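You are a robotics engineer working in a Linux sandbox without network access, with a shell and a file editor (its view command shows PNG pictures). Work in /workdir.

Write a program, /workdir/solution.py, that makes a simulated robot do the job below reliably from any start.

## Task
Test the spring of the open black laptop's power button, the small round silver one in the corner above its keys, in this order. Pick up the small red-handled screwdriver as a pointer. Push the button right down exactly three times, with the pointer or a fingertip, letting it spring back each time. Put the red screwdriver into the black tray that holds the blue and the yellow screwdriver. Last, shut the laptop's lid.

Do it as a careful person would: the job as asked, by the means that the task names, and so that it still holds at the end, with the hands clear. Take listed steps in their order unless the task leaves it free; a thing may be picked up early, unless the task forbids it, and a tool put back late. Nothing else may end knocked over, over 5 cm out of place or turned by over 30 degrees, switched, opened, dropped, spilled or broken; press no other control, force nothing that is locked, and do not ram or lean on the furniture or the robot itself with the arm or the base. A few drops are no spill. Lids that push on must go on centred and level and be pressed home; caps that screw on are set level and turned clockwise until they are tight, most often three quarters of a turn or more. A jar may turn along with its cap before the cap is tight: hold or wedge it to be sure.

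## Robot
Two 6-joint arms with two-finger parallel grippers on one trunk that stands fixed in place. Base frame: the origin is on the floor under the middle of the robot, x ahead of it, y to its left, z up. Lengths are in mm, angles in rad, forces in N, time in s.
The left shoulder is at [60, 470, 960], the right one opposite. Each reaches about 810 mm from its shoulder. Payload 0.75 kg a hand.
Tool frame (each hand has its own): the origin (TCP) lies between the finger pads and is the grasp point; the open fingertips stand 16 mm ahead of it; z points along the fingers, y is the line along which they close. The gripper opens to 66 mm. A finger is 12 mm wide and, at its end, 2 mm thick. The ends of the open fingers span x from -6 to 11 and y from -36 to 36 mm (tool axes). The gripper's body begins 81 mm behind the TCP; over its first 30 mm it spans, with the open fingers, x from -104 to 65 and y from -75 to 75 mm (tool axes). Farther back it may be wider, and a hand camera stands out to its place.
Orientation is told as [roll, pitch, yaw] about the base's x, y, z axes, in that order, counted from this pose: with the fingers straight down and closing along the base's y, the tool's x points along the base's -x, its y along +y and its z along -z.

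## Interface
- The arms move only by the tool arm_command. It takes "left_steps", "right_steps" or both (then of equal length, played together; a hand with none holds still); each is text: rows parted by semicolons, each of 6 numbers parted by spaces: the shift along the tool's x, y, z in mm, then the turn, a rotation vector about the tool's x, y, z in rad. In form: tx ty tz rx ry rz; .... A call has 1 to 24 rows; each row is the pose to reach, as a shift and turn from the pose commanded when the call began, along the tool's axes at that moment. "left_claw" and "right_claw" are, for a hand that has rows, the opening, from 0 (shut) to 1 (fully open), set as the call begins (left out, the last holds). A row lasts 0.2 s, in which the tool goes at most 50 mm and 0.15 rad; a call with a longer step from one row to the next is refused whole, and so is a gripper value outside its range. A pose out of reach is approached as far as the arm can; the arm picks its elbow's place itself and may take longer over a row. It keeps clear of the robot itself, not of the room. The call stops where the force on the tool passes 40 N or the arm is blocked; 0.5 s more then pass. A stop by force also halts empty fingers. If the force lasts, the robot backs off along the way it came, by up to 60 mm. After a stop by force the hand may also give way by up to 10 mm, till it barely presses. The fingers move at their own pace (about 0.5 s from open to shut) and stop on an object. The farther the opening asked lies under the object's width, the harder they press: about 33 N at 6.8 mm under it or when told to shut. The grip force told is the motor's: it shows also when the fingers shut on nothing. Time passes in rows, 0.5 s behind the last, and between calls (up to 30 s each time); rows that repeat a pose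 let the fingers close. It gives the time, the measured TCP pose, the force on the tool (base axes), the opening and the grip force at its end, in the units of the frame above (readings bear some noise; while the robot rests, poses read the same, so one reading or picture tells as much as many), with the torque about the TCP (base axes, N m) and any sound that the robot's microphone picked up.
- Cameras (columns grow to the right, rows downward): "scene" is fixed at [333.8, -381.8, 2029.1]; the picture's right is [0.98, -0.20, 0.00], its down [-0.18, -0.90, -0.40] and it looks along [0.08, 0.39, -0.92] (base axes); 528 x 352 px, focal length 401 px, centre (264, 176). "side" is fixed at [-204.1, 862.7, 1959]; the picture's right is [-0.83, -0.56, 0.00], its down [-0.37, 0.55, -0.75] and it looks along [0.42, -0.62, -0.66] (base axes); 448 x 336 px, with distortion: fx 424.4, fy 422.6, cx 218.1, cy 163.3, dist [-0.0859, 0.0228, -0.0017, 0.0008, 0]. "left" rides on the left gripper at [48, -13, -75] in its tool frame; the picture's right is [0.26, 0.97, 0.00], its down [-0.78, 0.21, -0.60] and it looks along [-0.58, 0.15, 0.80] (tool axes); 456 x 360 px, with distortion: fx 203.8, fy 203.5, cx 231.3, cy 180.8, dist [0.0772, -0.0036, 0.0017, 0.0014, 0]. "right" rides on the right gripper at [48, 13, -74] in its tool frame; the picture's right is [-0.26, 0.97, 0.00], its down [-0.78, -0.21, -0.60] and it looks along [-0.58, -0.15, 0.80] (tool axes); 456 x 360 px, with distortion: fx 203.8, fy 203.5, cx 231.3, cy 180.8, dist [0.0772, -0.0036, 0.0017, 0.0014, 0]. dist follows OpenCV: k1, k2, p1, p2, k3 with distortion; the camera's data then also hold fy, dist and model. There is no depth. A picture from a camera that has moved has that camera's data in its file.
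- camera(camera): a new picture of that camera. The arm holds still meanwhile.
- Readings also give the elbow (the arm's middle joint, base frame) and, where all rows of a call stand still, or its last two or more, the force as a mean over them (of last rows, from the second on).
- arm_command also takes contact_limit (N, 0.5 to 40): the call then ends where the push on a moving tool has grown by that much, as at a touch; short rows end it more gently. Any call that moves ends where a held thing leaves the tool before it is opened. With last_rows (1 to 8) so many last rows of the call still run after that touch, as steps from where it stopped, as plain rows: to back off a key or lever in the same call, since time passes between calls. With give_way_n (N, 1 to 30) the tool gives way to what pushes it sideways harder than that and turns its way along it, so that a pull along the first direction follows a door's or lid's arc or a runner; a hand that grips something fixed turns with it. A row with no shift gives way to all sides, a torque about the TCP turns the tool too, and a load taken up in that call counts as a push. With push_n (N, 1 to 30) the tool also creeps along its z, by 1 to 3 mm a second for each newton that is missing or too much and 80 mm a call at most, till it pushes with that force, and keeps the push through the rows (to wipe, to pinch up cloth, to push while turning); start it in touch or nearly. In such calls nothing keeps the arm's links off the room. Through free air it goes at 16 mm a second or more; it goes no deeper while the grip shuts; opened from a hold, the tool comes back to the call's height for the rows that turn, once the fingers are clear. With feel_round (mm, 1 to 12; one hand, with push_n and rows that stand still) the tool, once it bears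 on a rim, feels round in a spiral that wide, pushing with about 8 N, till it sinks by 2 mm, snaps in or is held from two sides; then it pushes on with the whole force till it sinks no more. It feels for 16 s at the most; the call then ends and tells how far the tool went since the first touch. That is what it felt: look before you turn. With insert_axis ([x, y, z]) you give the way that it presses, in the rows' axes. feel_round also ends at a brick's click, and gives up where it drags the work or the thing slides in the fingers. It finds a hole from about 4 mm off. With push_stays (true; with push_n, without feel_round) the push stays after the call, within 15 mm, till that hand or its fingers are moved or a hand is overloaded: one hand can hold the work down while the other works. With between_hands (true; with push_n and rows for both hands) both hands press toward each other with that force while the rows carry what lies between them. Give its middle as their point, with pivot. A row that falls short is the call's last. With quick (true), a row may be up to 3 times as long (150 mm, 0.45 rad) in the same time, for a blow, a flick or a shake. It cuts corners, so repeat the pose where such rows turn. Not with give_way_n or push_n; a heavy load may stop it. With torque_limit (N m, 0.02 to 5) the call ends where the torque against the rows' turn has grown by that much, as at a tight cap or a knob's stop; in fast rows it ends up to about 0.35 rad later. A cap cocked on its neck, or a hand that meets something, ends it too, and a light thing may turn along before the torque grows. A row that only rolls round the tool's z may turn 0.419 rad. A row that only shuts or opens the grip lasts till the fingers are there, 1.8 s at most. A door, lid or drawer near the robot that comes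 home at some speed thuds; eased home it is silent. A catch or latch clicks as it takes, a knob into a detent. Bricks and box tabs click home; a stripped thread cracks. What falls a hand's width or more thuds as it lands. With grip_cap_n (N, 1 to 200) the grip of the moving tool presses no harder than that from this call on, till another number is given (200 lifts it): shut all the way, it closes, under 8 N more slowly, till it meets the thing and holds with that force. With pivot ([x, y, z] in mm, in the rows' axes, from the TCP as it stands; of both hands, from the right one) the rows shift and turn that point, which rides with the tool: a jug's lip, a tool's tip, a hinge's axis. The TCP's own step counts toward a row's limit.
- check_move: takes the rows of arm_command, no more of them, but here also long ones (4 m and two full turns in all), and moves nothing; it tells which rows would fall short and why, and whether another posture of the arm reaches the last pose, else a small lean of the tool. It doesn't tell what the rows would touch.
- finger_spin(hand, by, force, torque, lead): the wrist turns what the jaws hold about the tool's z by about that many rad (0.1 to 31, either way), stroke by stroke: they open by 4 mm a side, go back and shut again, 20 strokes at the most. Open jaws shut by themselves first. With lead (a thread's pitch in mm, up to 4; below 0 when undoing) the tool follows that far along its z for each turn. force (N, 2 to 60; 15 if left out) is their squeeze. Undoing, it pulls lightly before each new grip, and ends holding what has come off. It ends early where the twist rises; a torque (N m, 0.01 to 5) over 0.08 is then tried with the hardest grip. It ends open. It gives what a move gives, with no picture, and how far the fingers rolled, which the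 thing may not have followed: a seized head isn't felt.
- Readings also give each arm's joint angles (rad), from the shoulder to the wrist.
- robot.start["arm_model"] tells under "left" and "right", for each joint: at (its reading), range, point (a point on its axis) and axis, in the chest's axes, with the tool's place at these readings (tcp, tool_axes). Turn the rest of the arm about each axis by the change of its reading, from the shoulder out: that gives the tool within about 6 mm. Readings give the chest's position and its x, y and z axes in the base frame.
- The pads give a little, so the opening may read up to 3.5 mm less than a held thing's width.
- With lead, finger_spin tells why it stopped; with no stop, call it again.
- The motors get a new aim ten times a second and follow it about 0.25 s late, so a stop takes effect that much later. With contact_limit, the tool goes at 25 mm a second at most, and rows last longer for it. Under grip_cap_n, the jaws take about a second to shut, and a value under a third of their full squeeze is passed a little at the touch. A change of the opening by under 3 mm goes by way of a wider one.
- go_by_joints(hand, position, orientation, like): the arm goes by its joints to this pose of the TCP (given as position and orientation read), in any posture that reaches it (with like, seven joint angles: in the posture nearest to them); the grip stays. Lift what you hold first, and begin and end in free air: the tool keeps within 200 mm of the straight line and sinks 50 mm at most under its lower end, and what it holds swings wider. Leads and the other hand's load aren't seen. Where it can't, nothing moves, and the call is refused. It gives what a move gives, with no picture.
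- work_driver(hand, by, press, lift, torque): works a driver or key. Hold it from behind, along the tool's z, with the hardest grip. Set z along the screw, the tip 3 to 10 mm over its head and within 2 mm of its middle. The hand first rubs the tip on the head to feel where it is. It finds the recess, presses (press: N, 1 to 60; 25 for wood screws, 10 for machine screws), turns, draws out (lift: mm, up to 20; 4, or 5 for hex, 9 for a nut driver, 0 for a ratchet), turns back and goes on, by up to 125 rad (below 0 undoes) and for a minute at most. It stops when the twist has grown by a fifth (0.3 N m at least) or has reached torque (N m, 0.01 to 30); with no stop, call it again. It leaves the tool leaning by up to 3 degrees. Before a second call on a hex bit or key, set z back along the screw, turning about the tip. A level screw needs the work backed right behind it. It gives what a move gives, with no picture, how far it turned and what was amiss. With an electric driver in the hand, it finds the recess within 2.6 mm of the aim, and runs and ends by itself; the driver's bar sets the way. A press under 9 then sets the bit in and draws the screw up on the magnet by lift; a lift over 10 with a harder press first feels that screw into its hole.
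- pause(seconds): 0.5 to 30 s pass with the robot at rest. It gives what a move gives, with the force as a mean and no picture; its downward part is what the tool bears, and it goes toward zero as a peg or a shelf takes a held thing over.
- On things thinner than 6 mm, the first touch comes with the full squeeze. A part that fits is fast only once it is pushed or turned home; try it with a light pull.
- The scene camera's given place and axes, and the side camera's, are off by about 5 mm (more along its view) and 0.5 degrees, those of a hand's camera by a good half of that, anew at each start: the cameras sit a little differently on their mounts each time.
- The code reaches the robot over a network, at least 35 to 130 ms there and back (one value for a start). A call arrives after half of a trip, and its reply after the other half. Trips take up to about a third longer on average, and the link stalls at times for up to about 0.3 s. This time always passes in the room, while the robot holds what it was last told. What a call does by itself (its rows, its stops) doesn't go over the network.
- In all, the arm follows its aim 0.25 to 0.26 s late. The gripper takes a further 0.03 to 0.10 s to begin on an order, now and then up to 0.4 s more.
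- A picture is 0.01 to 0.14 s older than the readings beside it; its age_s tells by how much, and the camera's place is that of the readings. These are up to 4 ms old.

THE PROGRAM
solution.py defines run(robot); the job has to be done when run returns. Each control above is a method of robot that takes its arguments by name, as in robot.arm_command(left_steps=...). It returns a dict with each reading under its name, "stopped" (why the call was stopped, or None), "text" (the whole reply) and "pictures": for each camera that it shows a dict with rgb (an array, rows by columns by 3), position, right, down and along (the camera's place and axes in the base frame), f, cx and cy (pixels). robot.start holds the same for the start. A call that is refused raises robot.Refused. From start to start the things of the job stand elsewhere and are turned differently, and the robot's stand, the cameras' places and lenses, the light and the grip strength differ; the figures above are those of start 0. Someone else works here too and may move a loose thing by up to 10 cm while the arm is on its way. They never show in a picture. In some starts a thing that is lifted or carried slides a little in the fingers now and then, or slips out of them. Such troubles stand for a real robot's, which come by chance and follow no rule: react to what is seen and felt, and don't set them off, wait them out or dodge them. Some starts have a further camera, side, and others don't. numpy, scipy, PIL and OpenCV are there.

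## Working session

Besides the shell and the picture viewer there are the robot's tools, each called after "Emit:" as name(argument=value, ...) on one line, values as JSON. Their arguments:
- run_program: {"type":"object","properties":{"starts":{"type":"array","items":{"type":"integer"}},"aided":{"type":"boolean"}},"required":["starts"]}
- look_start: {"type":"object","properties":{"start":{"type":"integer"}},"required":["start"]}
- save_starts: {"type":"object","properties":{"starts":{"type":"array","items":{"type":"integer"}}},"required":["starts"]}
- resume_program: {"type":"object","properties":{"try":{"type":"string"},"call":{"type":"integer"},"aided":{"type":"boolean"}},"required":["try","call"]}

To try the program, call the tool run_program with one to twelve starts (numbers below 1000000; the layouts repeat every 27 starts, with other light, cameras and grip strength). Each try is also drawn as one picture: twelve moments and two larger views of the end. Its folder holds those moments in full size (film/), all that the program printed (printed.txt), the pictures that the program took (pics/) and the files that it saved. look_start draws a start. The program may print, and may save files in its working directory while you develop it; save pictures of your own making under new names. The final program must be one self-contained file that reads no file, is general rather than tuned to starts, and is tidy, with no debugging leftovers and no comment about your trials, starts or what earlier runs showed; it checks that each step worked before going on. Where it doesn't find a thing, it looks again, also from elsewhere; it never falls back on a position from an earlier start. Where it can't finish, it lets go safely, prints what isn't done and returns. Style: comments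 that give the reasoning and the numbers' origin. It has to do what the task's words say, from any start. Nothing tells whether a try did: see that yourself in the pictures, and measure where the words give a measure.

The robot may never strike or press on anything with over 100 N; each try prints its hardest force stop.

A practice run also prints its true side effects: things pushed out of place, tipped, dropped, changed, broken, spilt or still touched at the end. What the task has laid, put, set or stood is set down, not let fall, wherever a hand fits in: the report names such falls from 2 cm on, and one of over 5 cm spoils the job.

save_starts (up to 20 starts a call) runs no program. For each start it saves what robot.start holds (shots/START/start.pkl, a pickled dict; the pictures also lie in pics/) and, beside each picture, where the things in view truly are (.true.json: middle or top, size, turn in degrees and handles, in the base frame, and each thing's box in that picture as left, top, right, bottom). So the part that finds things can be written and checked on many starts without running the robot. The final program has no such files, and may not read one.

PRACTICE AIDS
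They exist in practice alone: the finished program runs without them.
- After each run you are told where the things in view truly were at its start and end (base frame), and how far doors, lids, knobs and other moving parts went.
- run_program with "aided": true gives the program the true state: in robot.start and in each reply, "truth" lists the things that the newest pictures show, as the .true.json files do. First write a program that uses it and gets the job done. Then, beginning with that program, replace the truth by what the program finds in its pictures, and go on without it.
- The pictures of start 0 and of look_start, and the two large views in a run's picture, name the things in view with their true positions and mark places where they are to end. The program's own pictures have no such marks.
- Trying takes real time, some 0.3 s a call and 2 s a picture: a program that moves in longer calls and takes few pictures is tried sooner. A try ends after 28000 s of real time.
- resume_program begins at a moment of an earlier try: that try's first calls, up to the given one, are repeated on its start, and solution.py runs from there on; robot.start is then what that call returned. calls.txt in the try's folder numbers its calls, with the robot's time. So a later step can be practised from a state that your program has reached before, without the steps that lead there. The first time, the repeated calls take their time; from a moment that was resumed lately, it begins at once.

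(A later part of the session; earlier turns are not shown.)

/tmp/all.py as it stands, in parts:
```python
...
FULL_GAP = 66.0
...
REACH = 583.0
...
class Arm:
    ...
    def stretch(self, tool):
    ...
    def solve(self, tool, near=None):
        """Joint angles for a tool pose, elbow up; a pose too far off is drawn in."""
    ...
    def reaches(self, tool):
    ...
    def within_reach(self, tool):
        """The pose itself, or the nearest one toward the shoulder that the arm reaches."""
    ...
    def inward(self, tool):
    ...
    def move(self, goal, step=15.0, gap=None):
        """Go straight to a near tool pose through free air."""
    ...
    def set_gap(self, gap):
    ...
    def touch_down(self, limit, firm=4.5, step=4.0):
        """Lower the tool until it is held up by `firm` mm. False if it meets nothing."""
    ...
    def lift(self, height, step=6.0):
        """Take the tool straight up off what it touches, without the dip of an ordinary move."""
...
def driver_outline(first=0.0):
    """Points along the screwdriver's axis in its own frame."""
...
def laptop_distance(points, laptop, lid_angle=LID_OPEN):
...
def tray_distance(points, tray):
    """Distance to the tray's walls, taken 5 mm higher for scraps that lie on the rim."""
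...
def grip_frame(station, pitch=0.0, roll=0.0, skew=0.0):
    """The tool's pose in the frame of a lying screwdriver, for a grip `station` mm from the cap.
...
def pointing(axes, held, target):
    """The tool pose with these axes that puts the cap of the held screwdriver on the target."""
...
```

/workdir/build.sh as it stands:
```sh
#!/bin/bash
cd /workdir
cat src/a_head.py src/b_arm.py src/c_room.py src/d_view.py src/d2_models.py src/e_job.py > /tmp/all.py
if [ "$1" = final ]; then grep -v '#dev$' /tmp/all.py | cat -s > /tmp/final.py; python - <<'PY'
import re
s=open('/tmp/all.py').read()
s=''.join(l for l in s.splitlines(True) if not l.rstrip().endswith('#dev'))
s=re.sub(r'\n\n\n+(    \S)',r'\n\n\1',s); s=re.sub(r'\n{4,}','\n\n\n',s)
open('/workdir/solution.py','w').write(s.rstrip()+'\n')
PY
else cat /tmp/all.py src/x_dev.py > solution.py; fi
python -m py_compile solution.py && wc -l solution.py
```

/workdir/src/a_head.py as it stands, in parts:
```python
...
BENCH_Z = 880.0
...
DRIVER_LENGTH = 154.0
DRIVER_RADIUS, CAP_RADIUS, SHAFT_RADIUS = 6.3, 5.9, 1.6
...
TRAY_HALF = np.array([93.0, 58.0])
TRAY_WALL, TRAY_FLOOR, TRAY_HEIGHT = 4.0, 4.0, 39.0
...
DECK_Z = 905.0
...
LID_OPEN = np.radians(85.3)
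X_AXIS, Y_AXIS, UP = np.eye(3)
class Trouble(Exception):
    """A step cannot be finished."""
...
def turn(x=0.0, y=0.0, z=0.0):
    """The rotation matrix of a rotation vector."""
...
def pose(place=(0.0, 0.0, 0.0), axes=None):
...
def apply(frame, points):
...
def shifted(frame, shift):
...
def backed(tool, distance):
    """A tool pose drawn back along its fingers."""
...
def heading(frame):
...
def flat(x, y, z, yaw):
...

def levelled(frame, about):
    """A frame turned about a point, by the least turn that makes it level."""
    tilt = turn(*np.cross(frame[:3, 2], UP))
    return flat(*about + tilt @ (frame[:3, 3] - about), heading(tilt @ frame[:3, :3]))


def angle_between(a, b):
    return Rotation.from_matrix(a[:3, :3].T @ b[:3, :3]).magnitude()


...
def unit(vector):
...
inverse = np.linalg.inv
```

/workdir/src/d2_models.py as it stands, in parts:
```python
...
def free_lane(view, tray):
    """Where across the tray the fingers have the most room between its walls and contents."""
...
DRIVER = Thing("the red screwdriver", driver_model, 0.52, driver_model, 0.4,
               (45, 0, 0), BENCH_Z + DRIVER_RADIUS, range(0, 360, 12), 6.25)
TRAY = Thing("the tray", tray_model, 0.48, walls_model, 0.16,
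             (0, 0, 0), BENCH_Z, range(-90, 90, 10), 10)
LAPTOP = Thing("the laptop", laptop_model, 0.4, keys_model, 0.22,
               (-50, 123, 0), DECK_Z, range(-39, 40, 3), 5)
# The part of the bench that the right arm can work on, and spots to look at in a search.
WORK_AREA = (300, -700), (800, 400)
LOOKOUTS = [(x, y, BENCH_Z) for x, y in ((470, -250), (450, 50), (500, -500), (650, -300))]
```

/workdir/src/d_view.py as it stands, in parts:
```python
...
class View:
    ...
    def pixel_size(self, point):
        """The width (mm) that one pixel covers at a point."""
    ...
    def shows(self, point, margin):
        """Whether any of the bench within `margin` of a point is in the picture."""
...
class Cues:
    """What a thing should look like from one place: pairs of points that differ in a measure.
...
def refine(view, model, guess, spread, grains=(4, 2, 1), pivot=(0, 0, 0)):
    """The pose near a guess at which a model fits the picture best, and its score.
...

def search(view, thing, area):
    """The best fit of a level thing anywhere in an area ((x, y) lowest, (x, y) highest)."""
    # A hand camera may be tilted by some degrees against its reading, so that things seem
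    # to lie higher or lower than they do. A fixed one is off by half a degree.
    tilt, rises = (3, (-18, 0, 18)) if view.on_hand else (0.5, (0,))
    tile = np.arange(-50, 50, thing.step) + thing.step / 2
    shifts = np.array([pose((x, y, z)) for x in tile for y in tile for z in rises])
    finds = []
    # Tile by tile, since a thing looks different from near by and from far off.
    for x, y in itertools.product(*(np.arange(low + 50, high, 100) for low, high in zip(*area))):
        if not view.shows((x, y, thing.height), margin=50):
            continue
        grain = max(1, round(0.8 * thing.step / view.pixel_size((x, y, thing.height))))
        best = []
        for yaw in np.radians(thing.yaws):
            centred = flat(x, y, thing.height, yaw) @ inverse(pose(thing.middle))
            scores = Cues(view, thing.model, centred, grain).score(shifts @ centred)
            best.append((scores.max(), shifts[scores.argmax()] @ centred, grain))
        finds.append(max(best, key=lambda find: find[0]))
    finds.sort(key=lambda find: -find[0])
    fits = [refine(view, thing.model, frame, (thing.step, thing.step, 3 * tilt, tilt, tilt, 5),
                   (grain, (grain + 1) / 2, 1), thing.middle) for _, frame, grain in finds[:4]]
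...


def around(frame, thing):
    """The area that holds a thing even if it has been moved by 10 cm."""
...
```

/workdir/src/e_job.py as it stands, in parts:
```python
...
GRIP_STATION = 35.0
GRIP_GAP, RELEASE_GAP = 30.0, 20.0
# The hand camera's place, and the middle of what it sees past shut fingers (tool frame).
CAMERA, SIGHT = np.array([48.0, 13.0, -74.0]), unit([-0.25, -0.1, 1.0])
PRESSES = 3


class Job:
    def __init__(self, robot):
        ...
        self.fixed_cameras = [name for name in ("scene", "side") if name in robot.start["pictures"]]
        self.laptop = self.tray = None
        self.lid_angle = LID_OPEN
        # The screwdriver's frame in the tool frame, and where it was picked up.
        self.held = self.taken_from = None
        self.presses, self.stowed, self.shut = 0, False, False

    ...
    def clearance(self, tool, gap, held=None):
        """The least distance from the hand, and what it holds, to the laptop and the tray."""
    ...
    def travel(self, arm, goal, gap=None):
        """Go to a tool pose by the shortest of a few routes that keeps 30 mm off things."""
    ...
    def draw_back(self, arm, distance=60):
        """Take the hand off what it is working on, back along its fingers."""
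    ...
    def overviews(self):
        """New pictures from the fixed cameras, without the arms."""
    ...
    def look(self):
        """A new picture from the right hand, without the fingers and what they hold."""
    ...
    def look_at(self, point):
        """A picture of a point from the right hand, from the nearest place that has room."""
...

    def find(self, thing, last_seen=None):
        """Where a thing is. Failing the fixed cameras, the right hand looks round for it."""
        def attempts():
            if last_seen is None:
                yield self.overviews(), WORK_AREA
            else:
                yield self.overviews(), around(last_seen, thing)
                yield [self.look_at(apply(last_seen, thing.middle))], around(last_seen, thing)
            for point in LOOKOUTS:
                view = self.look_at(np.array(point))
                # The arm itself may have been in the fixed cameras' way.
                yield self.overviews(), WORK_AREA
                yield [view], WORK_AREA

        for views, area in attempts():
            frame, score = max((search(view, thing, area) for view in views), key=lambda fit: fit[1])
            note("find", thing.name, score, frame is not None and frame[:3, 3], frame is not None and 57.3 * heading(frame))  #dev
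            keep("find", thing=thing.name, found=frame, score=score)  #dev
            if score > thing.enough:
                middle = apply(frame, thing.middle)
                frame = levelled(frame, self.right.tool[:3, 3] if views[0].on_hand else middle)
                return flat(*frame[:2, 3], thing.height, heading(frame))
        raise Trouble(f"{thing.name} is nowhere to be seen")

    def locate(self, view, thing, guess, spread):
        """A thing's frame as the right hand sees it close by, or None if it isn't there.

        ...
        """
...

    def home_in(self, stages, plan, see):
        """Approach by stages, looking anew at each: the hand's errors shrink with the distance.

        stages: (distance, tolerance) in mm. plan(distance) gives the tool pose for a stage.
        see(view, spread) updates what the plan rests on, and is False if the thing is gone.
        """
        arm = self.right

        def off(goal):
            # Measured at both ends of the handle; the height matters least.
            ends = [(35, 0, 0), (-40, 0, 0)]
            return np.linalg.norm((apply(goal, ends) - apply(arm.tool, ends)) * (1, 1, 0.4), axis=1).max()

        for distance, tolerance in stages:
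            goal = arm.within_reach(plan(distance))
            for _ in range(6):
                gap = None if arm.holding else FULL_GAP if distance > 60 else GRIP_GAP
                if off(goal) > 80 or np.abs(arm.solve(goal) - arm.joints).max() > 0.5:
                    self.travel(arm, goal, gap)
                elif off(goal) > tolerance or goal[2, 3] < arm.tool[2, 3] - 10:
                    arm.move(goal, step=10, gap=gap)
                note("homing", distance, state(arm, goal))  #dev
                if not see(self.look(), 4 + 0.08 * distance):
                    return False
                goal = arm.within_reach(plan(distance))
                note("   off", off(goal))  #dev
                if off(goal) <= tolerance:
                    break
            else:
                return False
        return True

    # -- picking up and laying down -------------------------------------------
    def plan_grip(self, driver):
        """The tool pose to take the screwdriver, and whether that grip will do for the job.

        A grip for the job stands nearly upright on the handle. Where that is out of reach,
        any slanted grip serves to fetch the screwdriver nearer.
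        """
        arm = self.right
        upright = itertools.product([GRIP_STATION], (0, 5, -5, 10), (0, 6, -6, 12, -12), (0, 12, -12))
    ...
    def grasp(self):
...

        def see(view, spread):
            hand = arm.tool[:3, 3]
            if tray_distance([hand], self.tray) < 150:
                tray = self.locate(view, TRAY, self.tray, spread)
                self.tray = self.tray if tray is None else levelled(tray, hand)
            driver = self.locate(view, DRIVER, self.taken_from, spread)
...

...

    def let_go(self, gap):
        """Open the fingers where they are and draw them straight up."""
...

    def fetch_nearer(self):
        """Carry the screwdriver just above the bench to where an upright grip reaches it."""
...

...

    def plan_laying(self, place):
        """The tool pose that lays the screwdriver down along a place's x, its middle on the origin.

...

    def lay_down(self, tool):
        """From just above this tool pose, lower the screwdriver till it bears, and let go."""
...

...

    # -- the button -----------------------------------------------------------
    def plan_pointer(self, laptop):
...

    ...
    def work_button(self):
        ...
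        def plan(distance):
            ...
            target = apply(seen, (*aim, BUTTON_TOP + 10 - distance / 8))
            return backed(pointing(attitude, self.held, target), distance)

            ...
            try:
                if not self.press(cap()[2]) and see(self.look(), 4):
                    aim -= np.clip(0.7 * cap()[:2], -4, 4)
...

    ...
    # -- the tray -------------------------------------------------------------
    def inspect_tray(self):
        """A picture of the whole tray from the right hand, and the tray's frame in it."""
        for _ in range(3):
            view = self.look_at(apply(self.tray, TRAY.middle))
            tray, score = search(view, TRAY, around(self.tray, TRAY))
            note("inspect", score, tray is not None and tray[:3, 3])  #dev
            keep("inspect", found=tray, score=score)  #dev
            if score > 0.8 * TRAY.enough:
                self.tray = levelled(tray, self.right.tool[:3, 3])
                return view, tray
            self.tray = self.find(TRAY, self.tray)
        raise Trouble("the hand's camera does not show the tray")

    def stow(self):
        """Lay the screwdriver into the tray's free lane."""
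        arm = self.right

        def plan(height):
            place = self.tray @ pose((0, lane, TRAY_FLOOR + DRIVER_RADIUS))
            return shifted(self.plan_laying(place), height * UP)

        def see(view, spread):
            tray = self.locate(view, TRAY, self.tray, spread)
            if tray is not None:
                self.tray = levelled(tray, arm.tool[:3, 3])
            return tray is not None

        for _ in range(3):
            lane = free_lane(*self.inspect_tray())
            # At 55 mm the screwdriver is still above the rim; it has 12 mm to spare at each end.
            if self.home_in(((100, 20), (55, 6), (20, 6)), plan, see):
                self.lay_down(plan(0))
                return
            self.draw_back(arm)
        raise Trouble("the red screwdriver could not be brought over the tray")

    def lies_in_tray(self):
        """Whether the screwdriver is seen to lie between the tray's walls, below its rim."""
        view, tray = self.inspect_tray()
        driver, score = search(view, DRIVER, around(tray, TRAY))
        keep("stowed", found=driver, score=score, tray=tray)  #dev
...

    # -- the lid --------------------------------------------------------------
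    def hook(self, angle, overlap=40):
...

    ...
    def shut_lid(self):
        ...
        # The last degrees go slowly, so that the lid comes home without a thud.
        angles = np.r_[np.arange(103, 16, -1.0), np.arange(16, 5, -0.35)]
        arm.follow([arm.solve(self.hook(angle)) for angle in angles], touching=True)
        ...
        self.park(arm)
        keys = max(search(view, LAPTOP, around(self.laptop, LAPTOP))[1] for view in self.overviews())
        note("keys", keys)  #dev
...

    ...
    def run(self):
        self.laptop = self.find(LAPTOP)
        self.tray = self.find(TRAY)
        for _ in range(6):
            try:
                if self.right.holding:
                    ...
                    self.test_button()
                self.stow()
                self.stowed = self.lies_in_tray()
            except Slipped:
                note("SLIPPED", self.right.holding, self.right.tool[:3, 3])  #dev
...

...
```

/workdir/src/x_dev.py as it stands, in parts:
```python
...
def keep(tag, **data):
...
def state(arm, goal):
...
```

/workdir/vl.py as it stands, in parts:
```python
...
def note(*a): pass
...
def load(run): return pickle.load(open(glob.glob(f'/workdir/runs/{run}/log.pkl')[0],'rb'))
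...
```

Emit:
resume_program(try="016_start5", call=19)

```text
start 5: the program ran to its end; ended at 58 s after 5 calls; force stops 0; side effects: precision screwdriver was let fall 4 cm into its place; picture: runs/017_start5/film.png
truly, at the start (base frame, mm): precision screwdriver middle [511.0, -337.0, 887.0], turned 87.0 degrees; screwdriver tray top [482.0, -241.0, 884.0], turned -90.0 degrees; laptop lid middle [483.0, 50.0, 1017.0], turned to 85.3 degrees (shut 0.0, open 120.0); scrubbing brush middle [447.0, 550.0, 922.0], turned 0.0 degrees; vice jaw middle [360.0, 740.0, 950.0], slid to 0.0 (shut 0.0, open 80.0); vice screw bar middle [285.0, 740.0, 926.0], turned to 0.0 degrees (shut 0.0, open -200.0); edge connector strip middle [448.0, 241.0, 881.0], turned -114.0 degrees; precision screwdriver middle [480.0, -279.0, 891.0], turned -93.0 degrees; screwdriver tray middle [482.0, -241.0, 900.0], turned -93.0 degrees; memory board middle [539.0, 291.0, 881.0], turned 2.0 degrees; spray bottle trigger middle [595.0, 748.0, 1105.0], turned to -0.0 degrees (shut 0.0, open 20.0); precision screwdriver middle [483.0, -227.0, 891.0], turned -93.0 degrees; coax socket middle [588.0, 270.0, 885.0], turned -76.0 degrees
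truly, at the end (base frame, mm): precision screwdriver middle [508.0, -309.0, 887.0], turned 85.0 degrees; screwdriver tray top [482.0, -241.0, 884.0], turned -90.0 degrees; laptop lid middle [483.0, 50.0, 1017.0], turned to 85.3 degrees (shut 0.0, open 120.0); precision screwdriver middle [480.0, -279.0, 891.0], turned -93.0 degrees; screwdriver tray middle [482.0, -241.0, 900.0], turned -93.0 degrees; precision screwdriver middle [483.0, -227.0, 891.0], turned -93.0 degrees; plastic offcut middle [577.0, -199.0, 922.0], turned -145.0 degrees; board fragment middle [617.0, -243.0, 896.0], turned 131.0 degrees; antenna lead middle [413.0, -142.0, 868.0]; capacitor middle [643.0, -237.0, 885.0], turned 83.0 degrees; tuner can middle [635.0, -216.0, 888.0], turned -86.0 degrees; antenna lead middle [392.0, -137.0, 870.0]; plastic gear middle [667.0, -245.0, 892.0], turned -91.0 degrees; choke coil middle [686.0, -283.0, 883.0], turned 98.0 degrees; spindle motor middle [634.0, -174.0, 891.0], turned -90.0 degrees; switch board middle [615.0, -157.0, 884.0], turned -146.0 degrees
truly, parts that move: laptop lid turns from 0 (shut) to 120 (open) degrees: 85.3 at the start, 85.3 to 85.3 on the way, 85.3 at the end; vice jaw slides from 0 (shut) to 80 (open) mm: 0 at the start, 0 to 0 on the way, 0 at the end; vice screw bar turns from 0 (shut) to -200 (open) degrees: 0 at the start, 0 to 0 on the way, 0 at the end; spray bottle trigger turns from 0 (shut) to 20 (open) degrees: -0 at the start, -0 to -0 on the way, -0 at the end
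```

```bash
cd /workdir && cat runs/017_start5/notes.txt; python lv.py 017_start5 3 1
```

```text
[2]    held 0.58 [32.5 -0.7  7.7] [ 1.2 -0.1]
[3] 0 [ 462.5 -336.6  939. ] 11.80
[4]    held 0.57 [31.9 -0.3  8.8] [ 1.3 -0.7]
[5]    !! stopped in row 5 (right hand): the held thing left the tool; the commanded pose is now the measured one []
[5] slipped [ 459.8 -337.   959.5]
```

```bash
cd /workdir && grep -c thud runs/01[0-2]_*/notes.txt; for r in 012_start5 012_start19 012_start4; do grep -B1 -A2 thud runs/$r/notes.txt | cut -c1-100; done; python - <<'EOF'
from vl import *
L=load('016_start2')
for k in range(74,83):
    n,kw,o=L[k]; print(k,o['clock'],o['left_position'],o['left_force'],len(kw['left_steps'].split(';')),[l for l in o['text'].splitlines() if 'heard' in l])
EOF
```

```text
runs/012_start0/notes.txt:2
runs/012_start12/notes.txt:0
runs/012_start19/notes.txt:1
runs/012_start20/notes.txt:0
runs/012_start22/notes.txt:1
runs/012_start26/notes.txt:0
runs/012_start4/notes.txt:0
runs/012_start5/notes.txt:0
[99]    stroke 936.10 0.75 0 [1.6, -0.4, 7.0]
[100]    !! None ['heard: thud']
[100]    stroke 934.70 2.80 0 [2.8, -0.2, 8.4]
[101]    stroke 934.60 5.08 0 [-7.3, 6.8, 9.2]
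74 160.3 [546.5, 225.3, 1094.0] [-19.3, 4.4, -3.9] 9 []
75 164.9 [485.5, 221.6, 1101.1] [23.9, -0.5, 3.1] 20 []
76 169.5 [421.5, 218.1, 1087.8] [20.0, -1.5, 2.8] 20 []
77 174.1 [385.0, 213.0, 1037.4] [4.3, 0.5, 7.5] 20 []
78 178.6 [393.4, 213.2, 976.0] [-13.3, 6.5, 0.1] 20 []
79 183.2 [411.0, 213.2, 948.6] [-14.4, 7.3, 0.6] 20 []
80 187.8 [413.5, 212.8, 939.7] [4.3, 0.0, 7.2] 20 []
81 188.9 [413.3, 212.8, 935.5] [-2.7, 4.5, 6.2] 3 ['heard: thud']
82 190.1 [413.5, 212.7, 935.5] [-1.1, 4.0, 10.0] 3 []
```

```bash
cd /workdir && python - <<'EOF'
def sub(s,a,b,new):
    i=s.index(a); j=s.index(b,i) if b else len(s)
    return s[:i]+new+s[j:]
def rep(s,a,b):
    assert a in s, a
    return s.replace(a,b)
s=open('src/a_head.py').read()
s=sub(s,'def levelled(','def angle_between','''def levelled(frame, point=(0, 0, 0)):
    """A frame made level by turning it about one of its own points."""
    return flat(*apply(frame, point), heading(frame)) @ pose(np.negative(point))


''')
open('src/a_head.py','w').write(s)

s=open('src/d_view.py').read()
s=sub(s,'def search(',None,'''def search(view, thing, guess, reach=150):
    """The best fit of a level thing whose middle is within `reach` of a guess, and its score."""
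    # A hand camera may be tilted by some degrees against its reading, so that things seem
    # to lie higher or lower than they do. A fixed one is off by half a degree.
    tilt, rises = (3, (-18, 0, 18)) if view.on_hand else (0.5, (0,))
    lattice = np.arange(-50, 50, thing.step) + thing.step / 2
    shifts = np.array([pose((x, y, z)) for x in lattice for y in lattice for z in rises])
    tiles = np.arange(50 - reach, reach, 100)
    finds = []
    # Tile by tile, since a thing looks different from near by and from far off.
    for shift in itertools.product(tiles, tiles, [0]):
        middle = apply(guess, thing.middle) * (1, 1, 0) + thing.height * UP + shift
        if np.any(np.abs(middle - WORK_MIDDLE) > WORK_HALF) or not view.shows(middle, margin=50):
            continue
        grain = max(1, round(0.8 * thing.step / view.pixel_size(middle)))
        best = []
        for yaw in heading(guess) + np.radians(thing.yaws):
            centred = flat(*middle, yaw) @ inverse(pose(thing.middle))
            scores = Cues(view, thing.model, centred, grain).score(shifts @ centred)
            best.append((scores.max(), shifts[scores.argmax()] @ centred, grain))
        finds.append(max(best, key=lambda find: find[0]))
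    finds.sort(key=lambda find: -find[0])
    fits = [refine(view, thing.model, frame, (thing.step, thing.step, 3 * tilt, tilt, tilt, 5),
                   (grain, (grain + 1) / 2, 1), thing.middle) for _, frame, grain in finds[:4]]
    return max(fits, key=lambda fit: fit[1], default=(guess, 0))
''')
open('src/d_view.py','w').write(s)

s=open('src/d2_models.py').read()
s=sub(s,'# The part of the bench',None,'''# The part of the bench that the right arm can work on, and spots to look at in a search.
WORK_MIDDLE, WORK_HALF = np.array([550, -150, BENCH_Z]), np.array([260, 560, 100])
LOOKOUTS = [(x, y, BENCH_Z) for x, y in ((470, -250), (450, 50), (500, -500), (650, -300))]
''')
open('src/d2_models.py','w').write(s)

s=open('src/e_job.py').read()
s=rep(s,'''GRIP_GAP, RELEASE_GAP = 30.0, 20.0
# The hand camera's place, and the middle of what it sees past shut fingers (tool frame).
CAMERA, SIGHT = np.array([48.0, 13.0, -74.0]), unit([-0.25, -0.1, 1.0])
PRESSES = 3
''','''# Openings for the 12.6 mm handle: a roomy one, and one for tight places.
WIDE_GAP, NARROW_GAP = 30.0, 21.0
# The hand camera's place (tool frame), and a way in which neither the fingers nor the
# screwdriver are in its view.
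CAMERA, SIGHT = np.array([48.0, 13.0, -74.0]), unit([-0.25, 0.25, 1.0])
PRESSES = 3

# fit: whether the grip will do for the job, or only for fetching the screwdriver.
Grip = namedtuple("Grip", "tool gap fit")
''')
s=rep(s,'''        self.laptop = self.tray = None
        self.lid_angle = LID_OPEN
        # The screwdriver's frame in the tool frame, and where it was picked up.
        self.held = self.taken_from = None
''','''        # The things' frames as last seen; the screwdriver's is where it last lay.
        self.laptop = self.tray = self.driver = None
        self.lid_angle = LID_OPEN
        # The screwdriver's frame in the tool frame, and its place across the tray.
        self.held = self.lane = None
''')
s=s.replace('self.taken_from','self.driver')
s=sub(s,'    def find(self','    def locate(','''    def find(self, thing, last_seen=None):
        """Where a thing is. Failing the fixed cameras, the right hand looks round for it."""
        guess = pose(WORK_MIDDLE - thing.middle) if last_seen is None else last_seen

        def attempts():
            yield self.overviews(), 550 if last_seen is None else 150
            if last_seen is not None:
                yield [self.look_at(apply(guess, thing.middle))], 150
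            for point in LOOKOUTS:
                view = self.look_at(np.array(point))
                # The arm itself may have been in the fixed cameras' way.
                yield self.overviews(), 950
                yield [view], 950

        for views, reach in attempts():
            frame, score = max((search(view, thing, guess, reach) for view in views), key=lambda fit: fit[1])
            note("find", thing.name, score, frame[:3, 3], 57.3 * heading(frame))  #dev
            keep("find", thing=thing.name, found=frame, score=score)  #dev
            if score > thing.enough:
                return flat(*frame[:2, 3], thing.height, heading(frame))
        raise Trouble(f"{thing.name} is nowhere to be seen")

''')
s=sub(s,'    def home_in(','    def let_go(','''    def home_in(self, stages, plan, see):
        """Approach by stages, looking anew at each: the hand's errors shrink with the distance.

        stages: (distance, tolerance) in mm. plan(distance) gives a stage's tool pose and
        opening. see(view, distance) updates what the plan rests on, and is False if the
        thing is gone. Returns whether the hand has arrived.
        """
        arm = self.right

        def off(goal):
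            # Measured at both ends of the handle; the height matters least.
            ends = [(35, 0, 0), (-40, 0, 0)]
            return np.linalg.norm((apply(goal, ends) - apply(arm.tool, ends)) * (1, 1, 0.4), axis=1).max()

        for distance, tolerance in stages:
            goal, gap = plan(distance)
            for _ in range(6):
                goal = arm.within_reach(goal)
                if off(goal) > 80 or np.abs(arm.solve(goal) - arm.joints).max() > 0.5:
                    self.travel(arm, goal, gap)
                elif off(goal) > tolerance or goal[2, 3] < arm.tool[2, 3] - 10 or gap and abs(gap - arm.gap) > 2:
                    arm.move(goal, step=10, gap=gap)
                note("homing", distance, state(arm, goal))  #dev
                if not see(self.look(), distance):
                    return False
                goal, gap = plan(distance)
                note("   off", off(arm.within_reach(goal)))  #dev
                if off(arm.within_reach(goal)) <= tolerance:
                    break
                # Close to things, the hand makes no wide move.
                if distance < 80 and off(goal) > 35:
                    return False
            else:
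                return False
        return True

    # -- picking up and laying down -------------------------------------------
    def plan_grip(self):
        """The best grip on the screwdriver where it lies.

        A grip for the job stands nearly upright on the handle. Where that is out of reach
        or has no room, any slanted grip serves to fetch the screwdriver to a better place.
        """
        arm, plans = self.right, []
        upright = itertools.product([GRIP_STATION], (0, 5, -5, 10), (0, 6, -6, 12, -12), (0, 12, -12))
        slanted = itertools.product((20, 45, 75), range(-36, 37, 9), range(-27, 28, 9),
                                    (0, 20, -20, 35, -35, 180, 160, -160, 145, -145))
        for fit, choices in ((True, upright), (False, slanted)):
            for station, pitch, roll, skew in choices:
                tool = self.driver @ grip_frame(station, *np.radians([pitch, roll, skew]))
                if not (arm.reaches(tool) and arm.reaches(backed(tool, 30))):
                    continue
                askew = min(abs(skew), 180 - abs(skew))
                for gap in (WIDE_GAP, NARROW_GAP) if askew < 15 else [WIDE_GAP]:
                    # Raised a little, for what the screwdriver lies on is no obstacle.
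                    clear = self.clearance(shifted(tool, 6 * UP), gap)
                    # Of like grips the one nearest to the hand's present attitude wins.
                    cost = (abs(pitch) / (1 if fit else 3) + abs(roll) + askew / 2 + 2 * (WIDE_GAP - gap)
                            + 5 * max(0, 6 - clear) + 10 * angle_between(tool, arm.tool))
                    if clear > 1 or not fit:
                        plans.append((cost, Grip(tool, gap, fit)))
                        plans[-1] += ((station, pitch, roll, skew, gap, clear),)  #dev
            if plans:
                note("   grip", fit, min(plans, key=lambda plan: plan[0])[2])  #dev
                return min(plans, key=lambda plan: plan[0])[1]
        raise Trouble("the red screwdriver is out of reach")

    def grasp(self):
        """Home in on the screwdriver and shut the fingers on it. Whether the grip is for the job."""
        arm, grip = self.right, self.plan_grip()

        def plan(distance):
            # From afar the open fingers leave the camera a freer view.
            return backed(grip.tool, distance), FULL_GAP if distance > 60 else grip.gap

        def see(view, distance):
            nonlocal grip
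            driver = self.locate(view, DRIVER, self.driver, 4 + 0.1 * distance)
            if driver is None:
                driver, score = search(view, DRIVER, self.driver)
                note("   search", score, driver[:3, 3])  #dev
                if score < DRIVER.enough:
                    return False
            self.driver = levelled(driver, DRIVER.middle)
            if distance > 60 and tray_distance(apply(driver, driver_outline()), self.tray) < 60:
                self.see_tray(view, distance)
            grip = self.plan_grip()
            return True

        if not self.home_in(((100, 20), (30, 8), (12, 3)), plan, see):
            self.draw_back(arm)
            return False
        arm.move(backed(grip.tool, 5), step=5)
        # The fingers shut while they bear lightly on the bench, so that they take the handle
        # below its middle.
        arm.touch_down(25)
        note("down", state(arm, grip.tool))  #dev
        arm.set_gap(0)
        note("shut", state(arm, grip.tool))  #dev
        if not 9 < arm.gap < 15:
            self.let_go(grip.gap)
            return False
        # The shutting fingers have squared the screwdriver up between their pads.
        x, _, z = apply(inverse(arm.tool), self.driver[:3, 3])
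        along = unit(self.driver[:3, 0] @ arm.tool[:3, :3] * (1, 0, 1))
        self.held = pose((x, 0, z), np.column_stack([along, Y_AXIS, np.cross(along, Y_AXIS)]))
        arm.holding = True
        return grip.fit

''')
s=sub(s,'    def fetch_nearer(','    def plan_laying(','''    def fetch(self):
        """Carry the screwdriver just above the bench to where an upright grip has reach and room."""
        arm = self.right
        arm.lift(6)
        start, choices = arm.tool, []
        for way, veer in itertools.product(range(30, 260, 15), np.radians(range(-180, 180, 15))):
            shift = way * turn(z=veer) @ arm.inward(start)
            if not arm.reaches(shifted(start, shift)):
                continue
            on_the_way = min(self.clearance(shifted(start, share * shift), arm.gap, self.held)
                             for share in np.arange(25, way, 15) / way)
            ends = apply(shifted(self.driver, shift), driver_outline())
            room = min(tray_distance(ends, self.tray), laptop_distance(ends, self.laptop))
            short = arm.stretch(shifted(self.driver, shift) @ grip_frame(GRIP_STATION)) - REACH
            # A short way that doesn't lead toward the bench's edge is the safest.
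            choices.append((2 * max(0, short + 30) + 3 * max(0, 50 - room) + 10 * max(0, 10 - on_the_way)
                            + way / 5 + max(0, -shift[0]) / 10, shift))
        if not choices:
            raise Trouble("the red screwdriver cannot be fetched to a better place")
        shift = min(choices, key=lambda choice: choice[0])[1]
        note("fetch", shift, min(choices, key=lambda choice: choice[0])[0])  #dev
        arm.move(shifted(start, shift), step=10)
        arm.touch_down(30)
        self.driver = shifted(self.driver, shift)
        self.let_go(WIDE_GAP)

    def pick_up(self):
        arm = self.right
        for _ in range(8):
            self.driver = self.find(DRIVER, self.driver)
            if laptop_distance(apply(self.driver, [DRIVER.middle]), self.laptop) < 0:
                self.driver = shifted(self.driver, (DECK_Z - BENCH_Z) * UP)
            if self.grasp():
                arm.lift(15)
                self.look()
                return
            if arm.holding:
                self.fetch()
        raise Trouble("the red screwdriver could not be picked up")

''')
s=s.replace('RELEASE_GAP','NARROW_GAP')
s=sub(s,'    def lay_down(','    # -- the button','''    def lower(self, tool):
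        """From just above this tool pose, lower the screwdriver till it bears."""
        arm = self.right
        arm.move(shifted(tool, 7 * UP), step=5)
        arm.touch_down(30)
        note("down", state(arm, tool))  #dev

    def put_back(self):
        """Lay the screwdriver down where it was picked up."""
        tool = self.plan_laying(self.driver @ pose((DRIVER_LENGTH / 2, 0, 0)))
        self.travel(self.right, shifted(tool, 55 * UP))
        self.lower(tool)
        self.let_go(NARROW_GAP)

''')
s=rep(s,"return backed(pointing(attitude, self.held, target), distance)","return backed(pointing(attitude, self.held, target), distance), None")
s=rep(s,'''        def see(view, spread):
            nonlocal seen
            laptop = self.locate(view, LAPTOP, seen, spread)
            if laptop is not None:
                seen, self.laptop = laptop, levelled(laptop, arm.tool[:3, 3])''','''        def see(view, distance):
            nonlocal seen
            laptop = self.locate(view, LAPTOP, seen, 3 + 0.08 * distance)
            if laptop is not None:
                seen, self.laptop = laptop, levelled(laptop)''')
s=rep(s,"see(self.look(), 4)","see(self.look(), 0)")
s=sub(s,'    def inspect_tray(','    # -- the lid','''    def inspect_tray(self):
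        """A picture of the whole tray from the empty right hand, and the tray's frame in it."""
        for _ in range(3):
            view = self.look_at(apply(self.tray, TRAY.middle))
            tray, score = search(view, TRAY, self.tray)
            note("inspect", score, tray[:3, 3])  #dev
            keep("inspect", found=tray, score=score)  #dev
            if score > TRAY.enough:
                self.tray = flat(*tray[:2, 3], BENCH_Z, heading(tray))
                return view, tray
            self.tray = self.find(TRAY, self.tray)
        raise Trouble("the hand's camera does not show the tray")

    def see_tray(self, view, distance):
        tray = self.locate(view, TRAY, self.tray, 4 + 0.08 * distance)
        if tray is not None:
            self.tray = levelled(tray, (0, 0, TRAY_HEIGHT / 2))
        return tray is not None

    def inside(self, driver, tray):
        """Whether a screwdriver lies between a tray's walls, with neither end up on the rim."""
        ends = apply(inverse(tray) @ driver, driver_outline()[[0, -1]])
        note("inside", ends[0], ends[1])  #dev
        return bool(np.all(np.abs(ends[:, :2]) < TRAY_HALF + 3) and np.all(ends[:, 2] < TRAY_HEIGHT - 4))

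    def stow(self):
        """Lay the screwdriver into the tray's free lane. Whether it is then seen to lie there."""
        arm = self.right

        def plan(height):
            place = self.tray @ pose((0, self.lane, TRAY_FLOOR + DRIVER_RADIUS))
            return shifted(self.plan_laying(place), height * UP), None

        for _ in range(4):
            # At 55 mm the screwdriver is still above the rim; it has 12 mm to spare at each end.
            if self.home_in(((100, 20), (55, 5), (20, 5)), plan, self.see_tray):
                self.lower(plan(0)[0])
                self.see_tray(self.look(), 0)
                if self.inside(arm.tool @ self.held, self.tray):
                    break
            self.draw_back(arm)
            self.tray = self.find(TRAY, self.tray)
        else:
            raise Trouble("the red screwdriver does not go into the tray")
        self.driver = levelled(arm.tool @ self.held, DRIVER.middle)
        in_tray = inverse(self.tray) @ self.driver
        self.let_go(NARROW_GAP)
        view, tray = self.inspect_tray()
        driver, score = refine(view, DRIVER.detail, tray @ in_tray, (8, 12, 2, 0.01, 1, 5), pivot=DRIVER.middle)
        note("stowed", score)  #dev
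        keep("stowed", found=driver, score=score, tray=tray)  #dev
        return score > DRIVER.plain and self.inside(driver, tray)

''')
s=rep(s,"np.arange(16, 5, -0.35)","np.arange(16, -3, -0.35)")
s=rep(s,"search(view, LAPTOP, around(self.laptop, LAPTOP))[1]","search(view, LAPTOP, self.laptop, 50)[1]")
s=rep(s,'''        self.tray = self.find(TRAY)
        for _ in range(6):''','''        self.tray = self.find(TRAY)
        self.lane = free_lane(*self.inspect_tray())
        for _ in range(8):''')
s=rep(s,'''                self.stow()
                self.stowed = self.lies_in_tray()
''','''                self.stowed = self.stow()
''')
open('src/e_job.py','w').write(s)
EOF
./build.sh
```

```text
1387 solution.py
```

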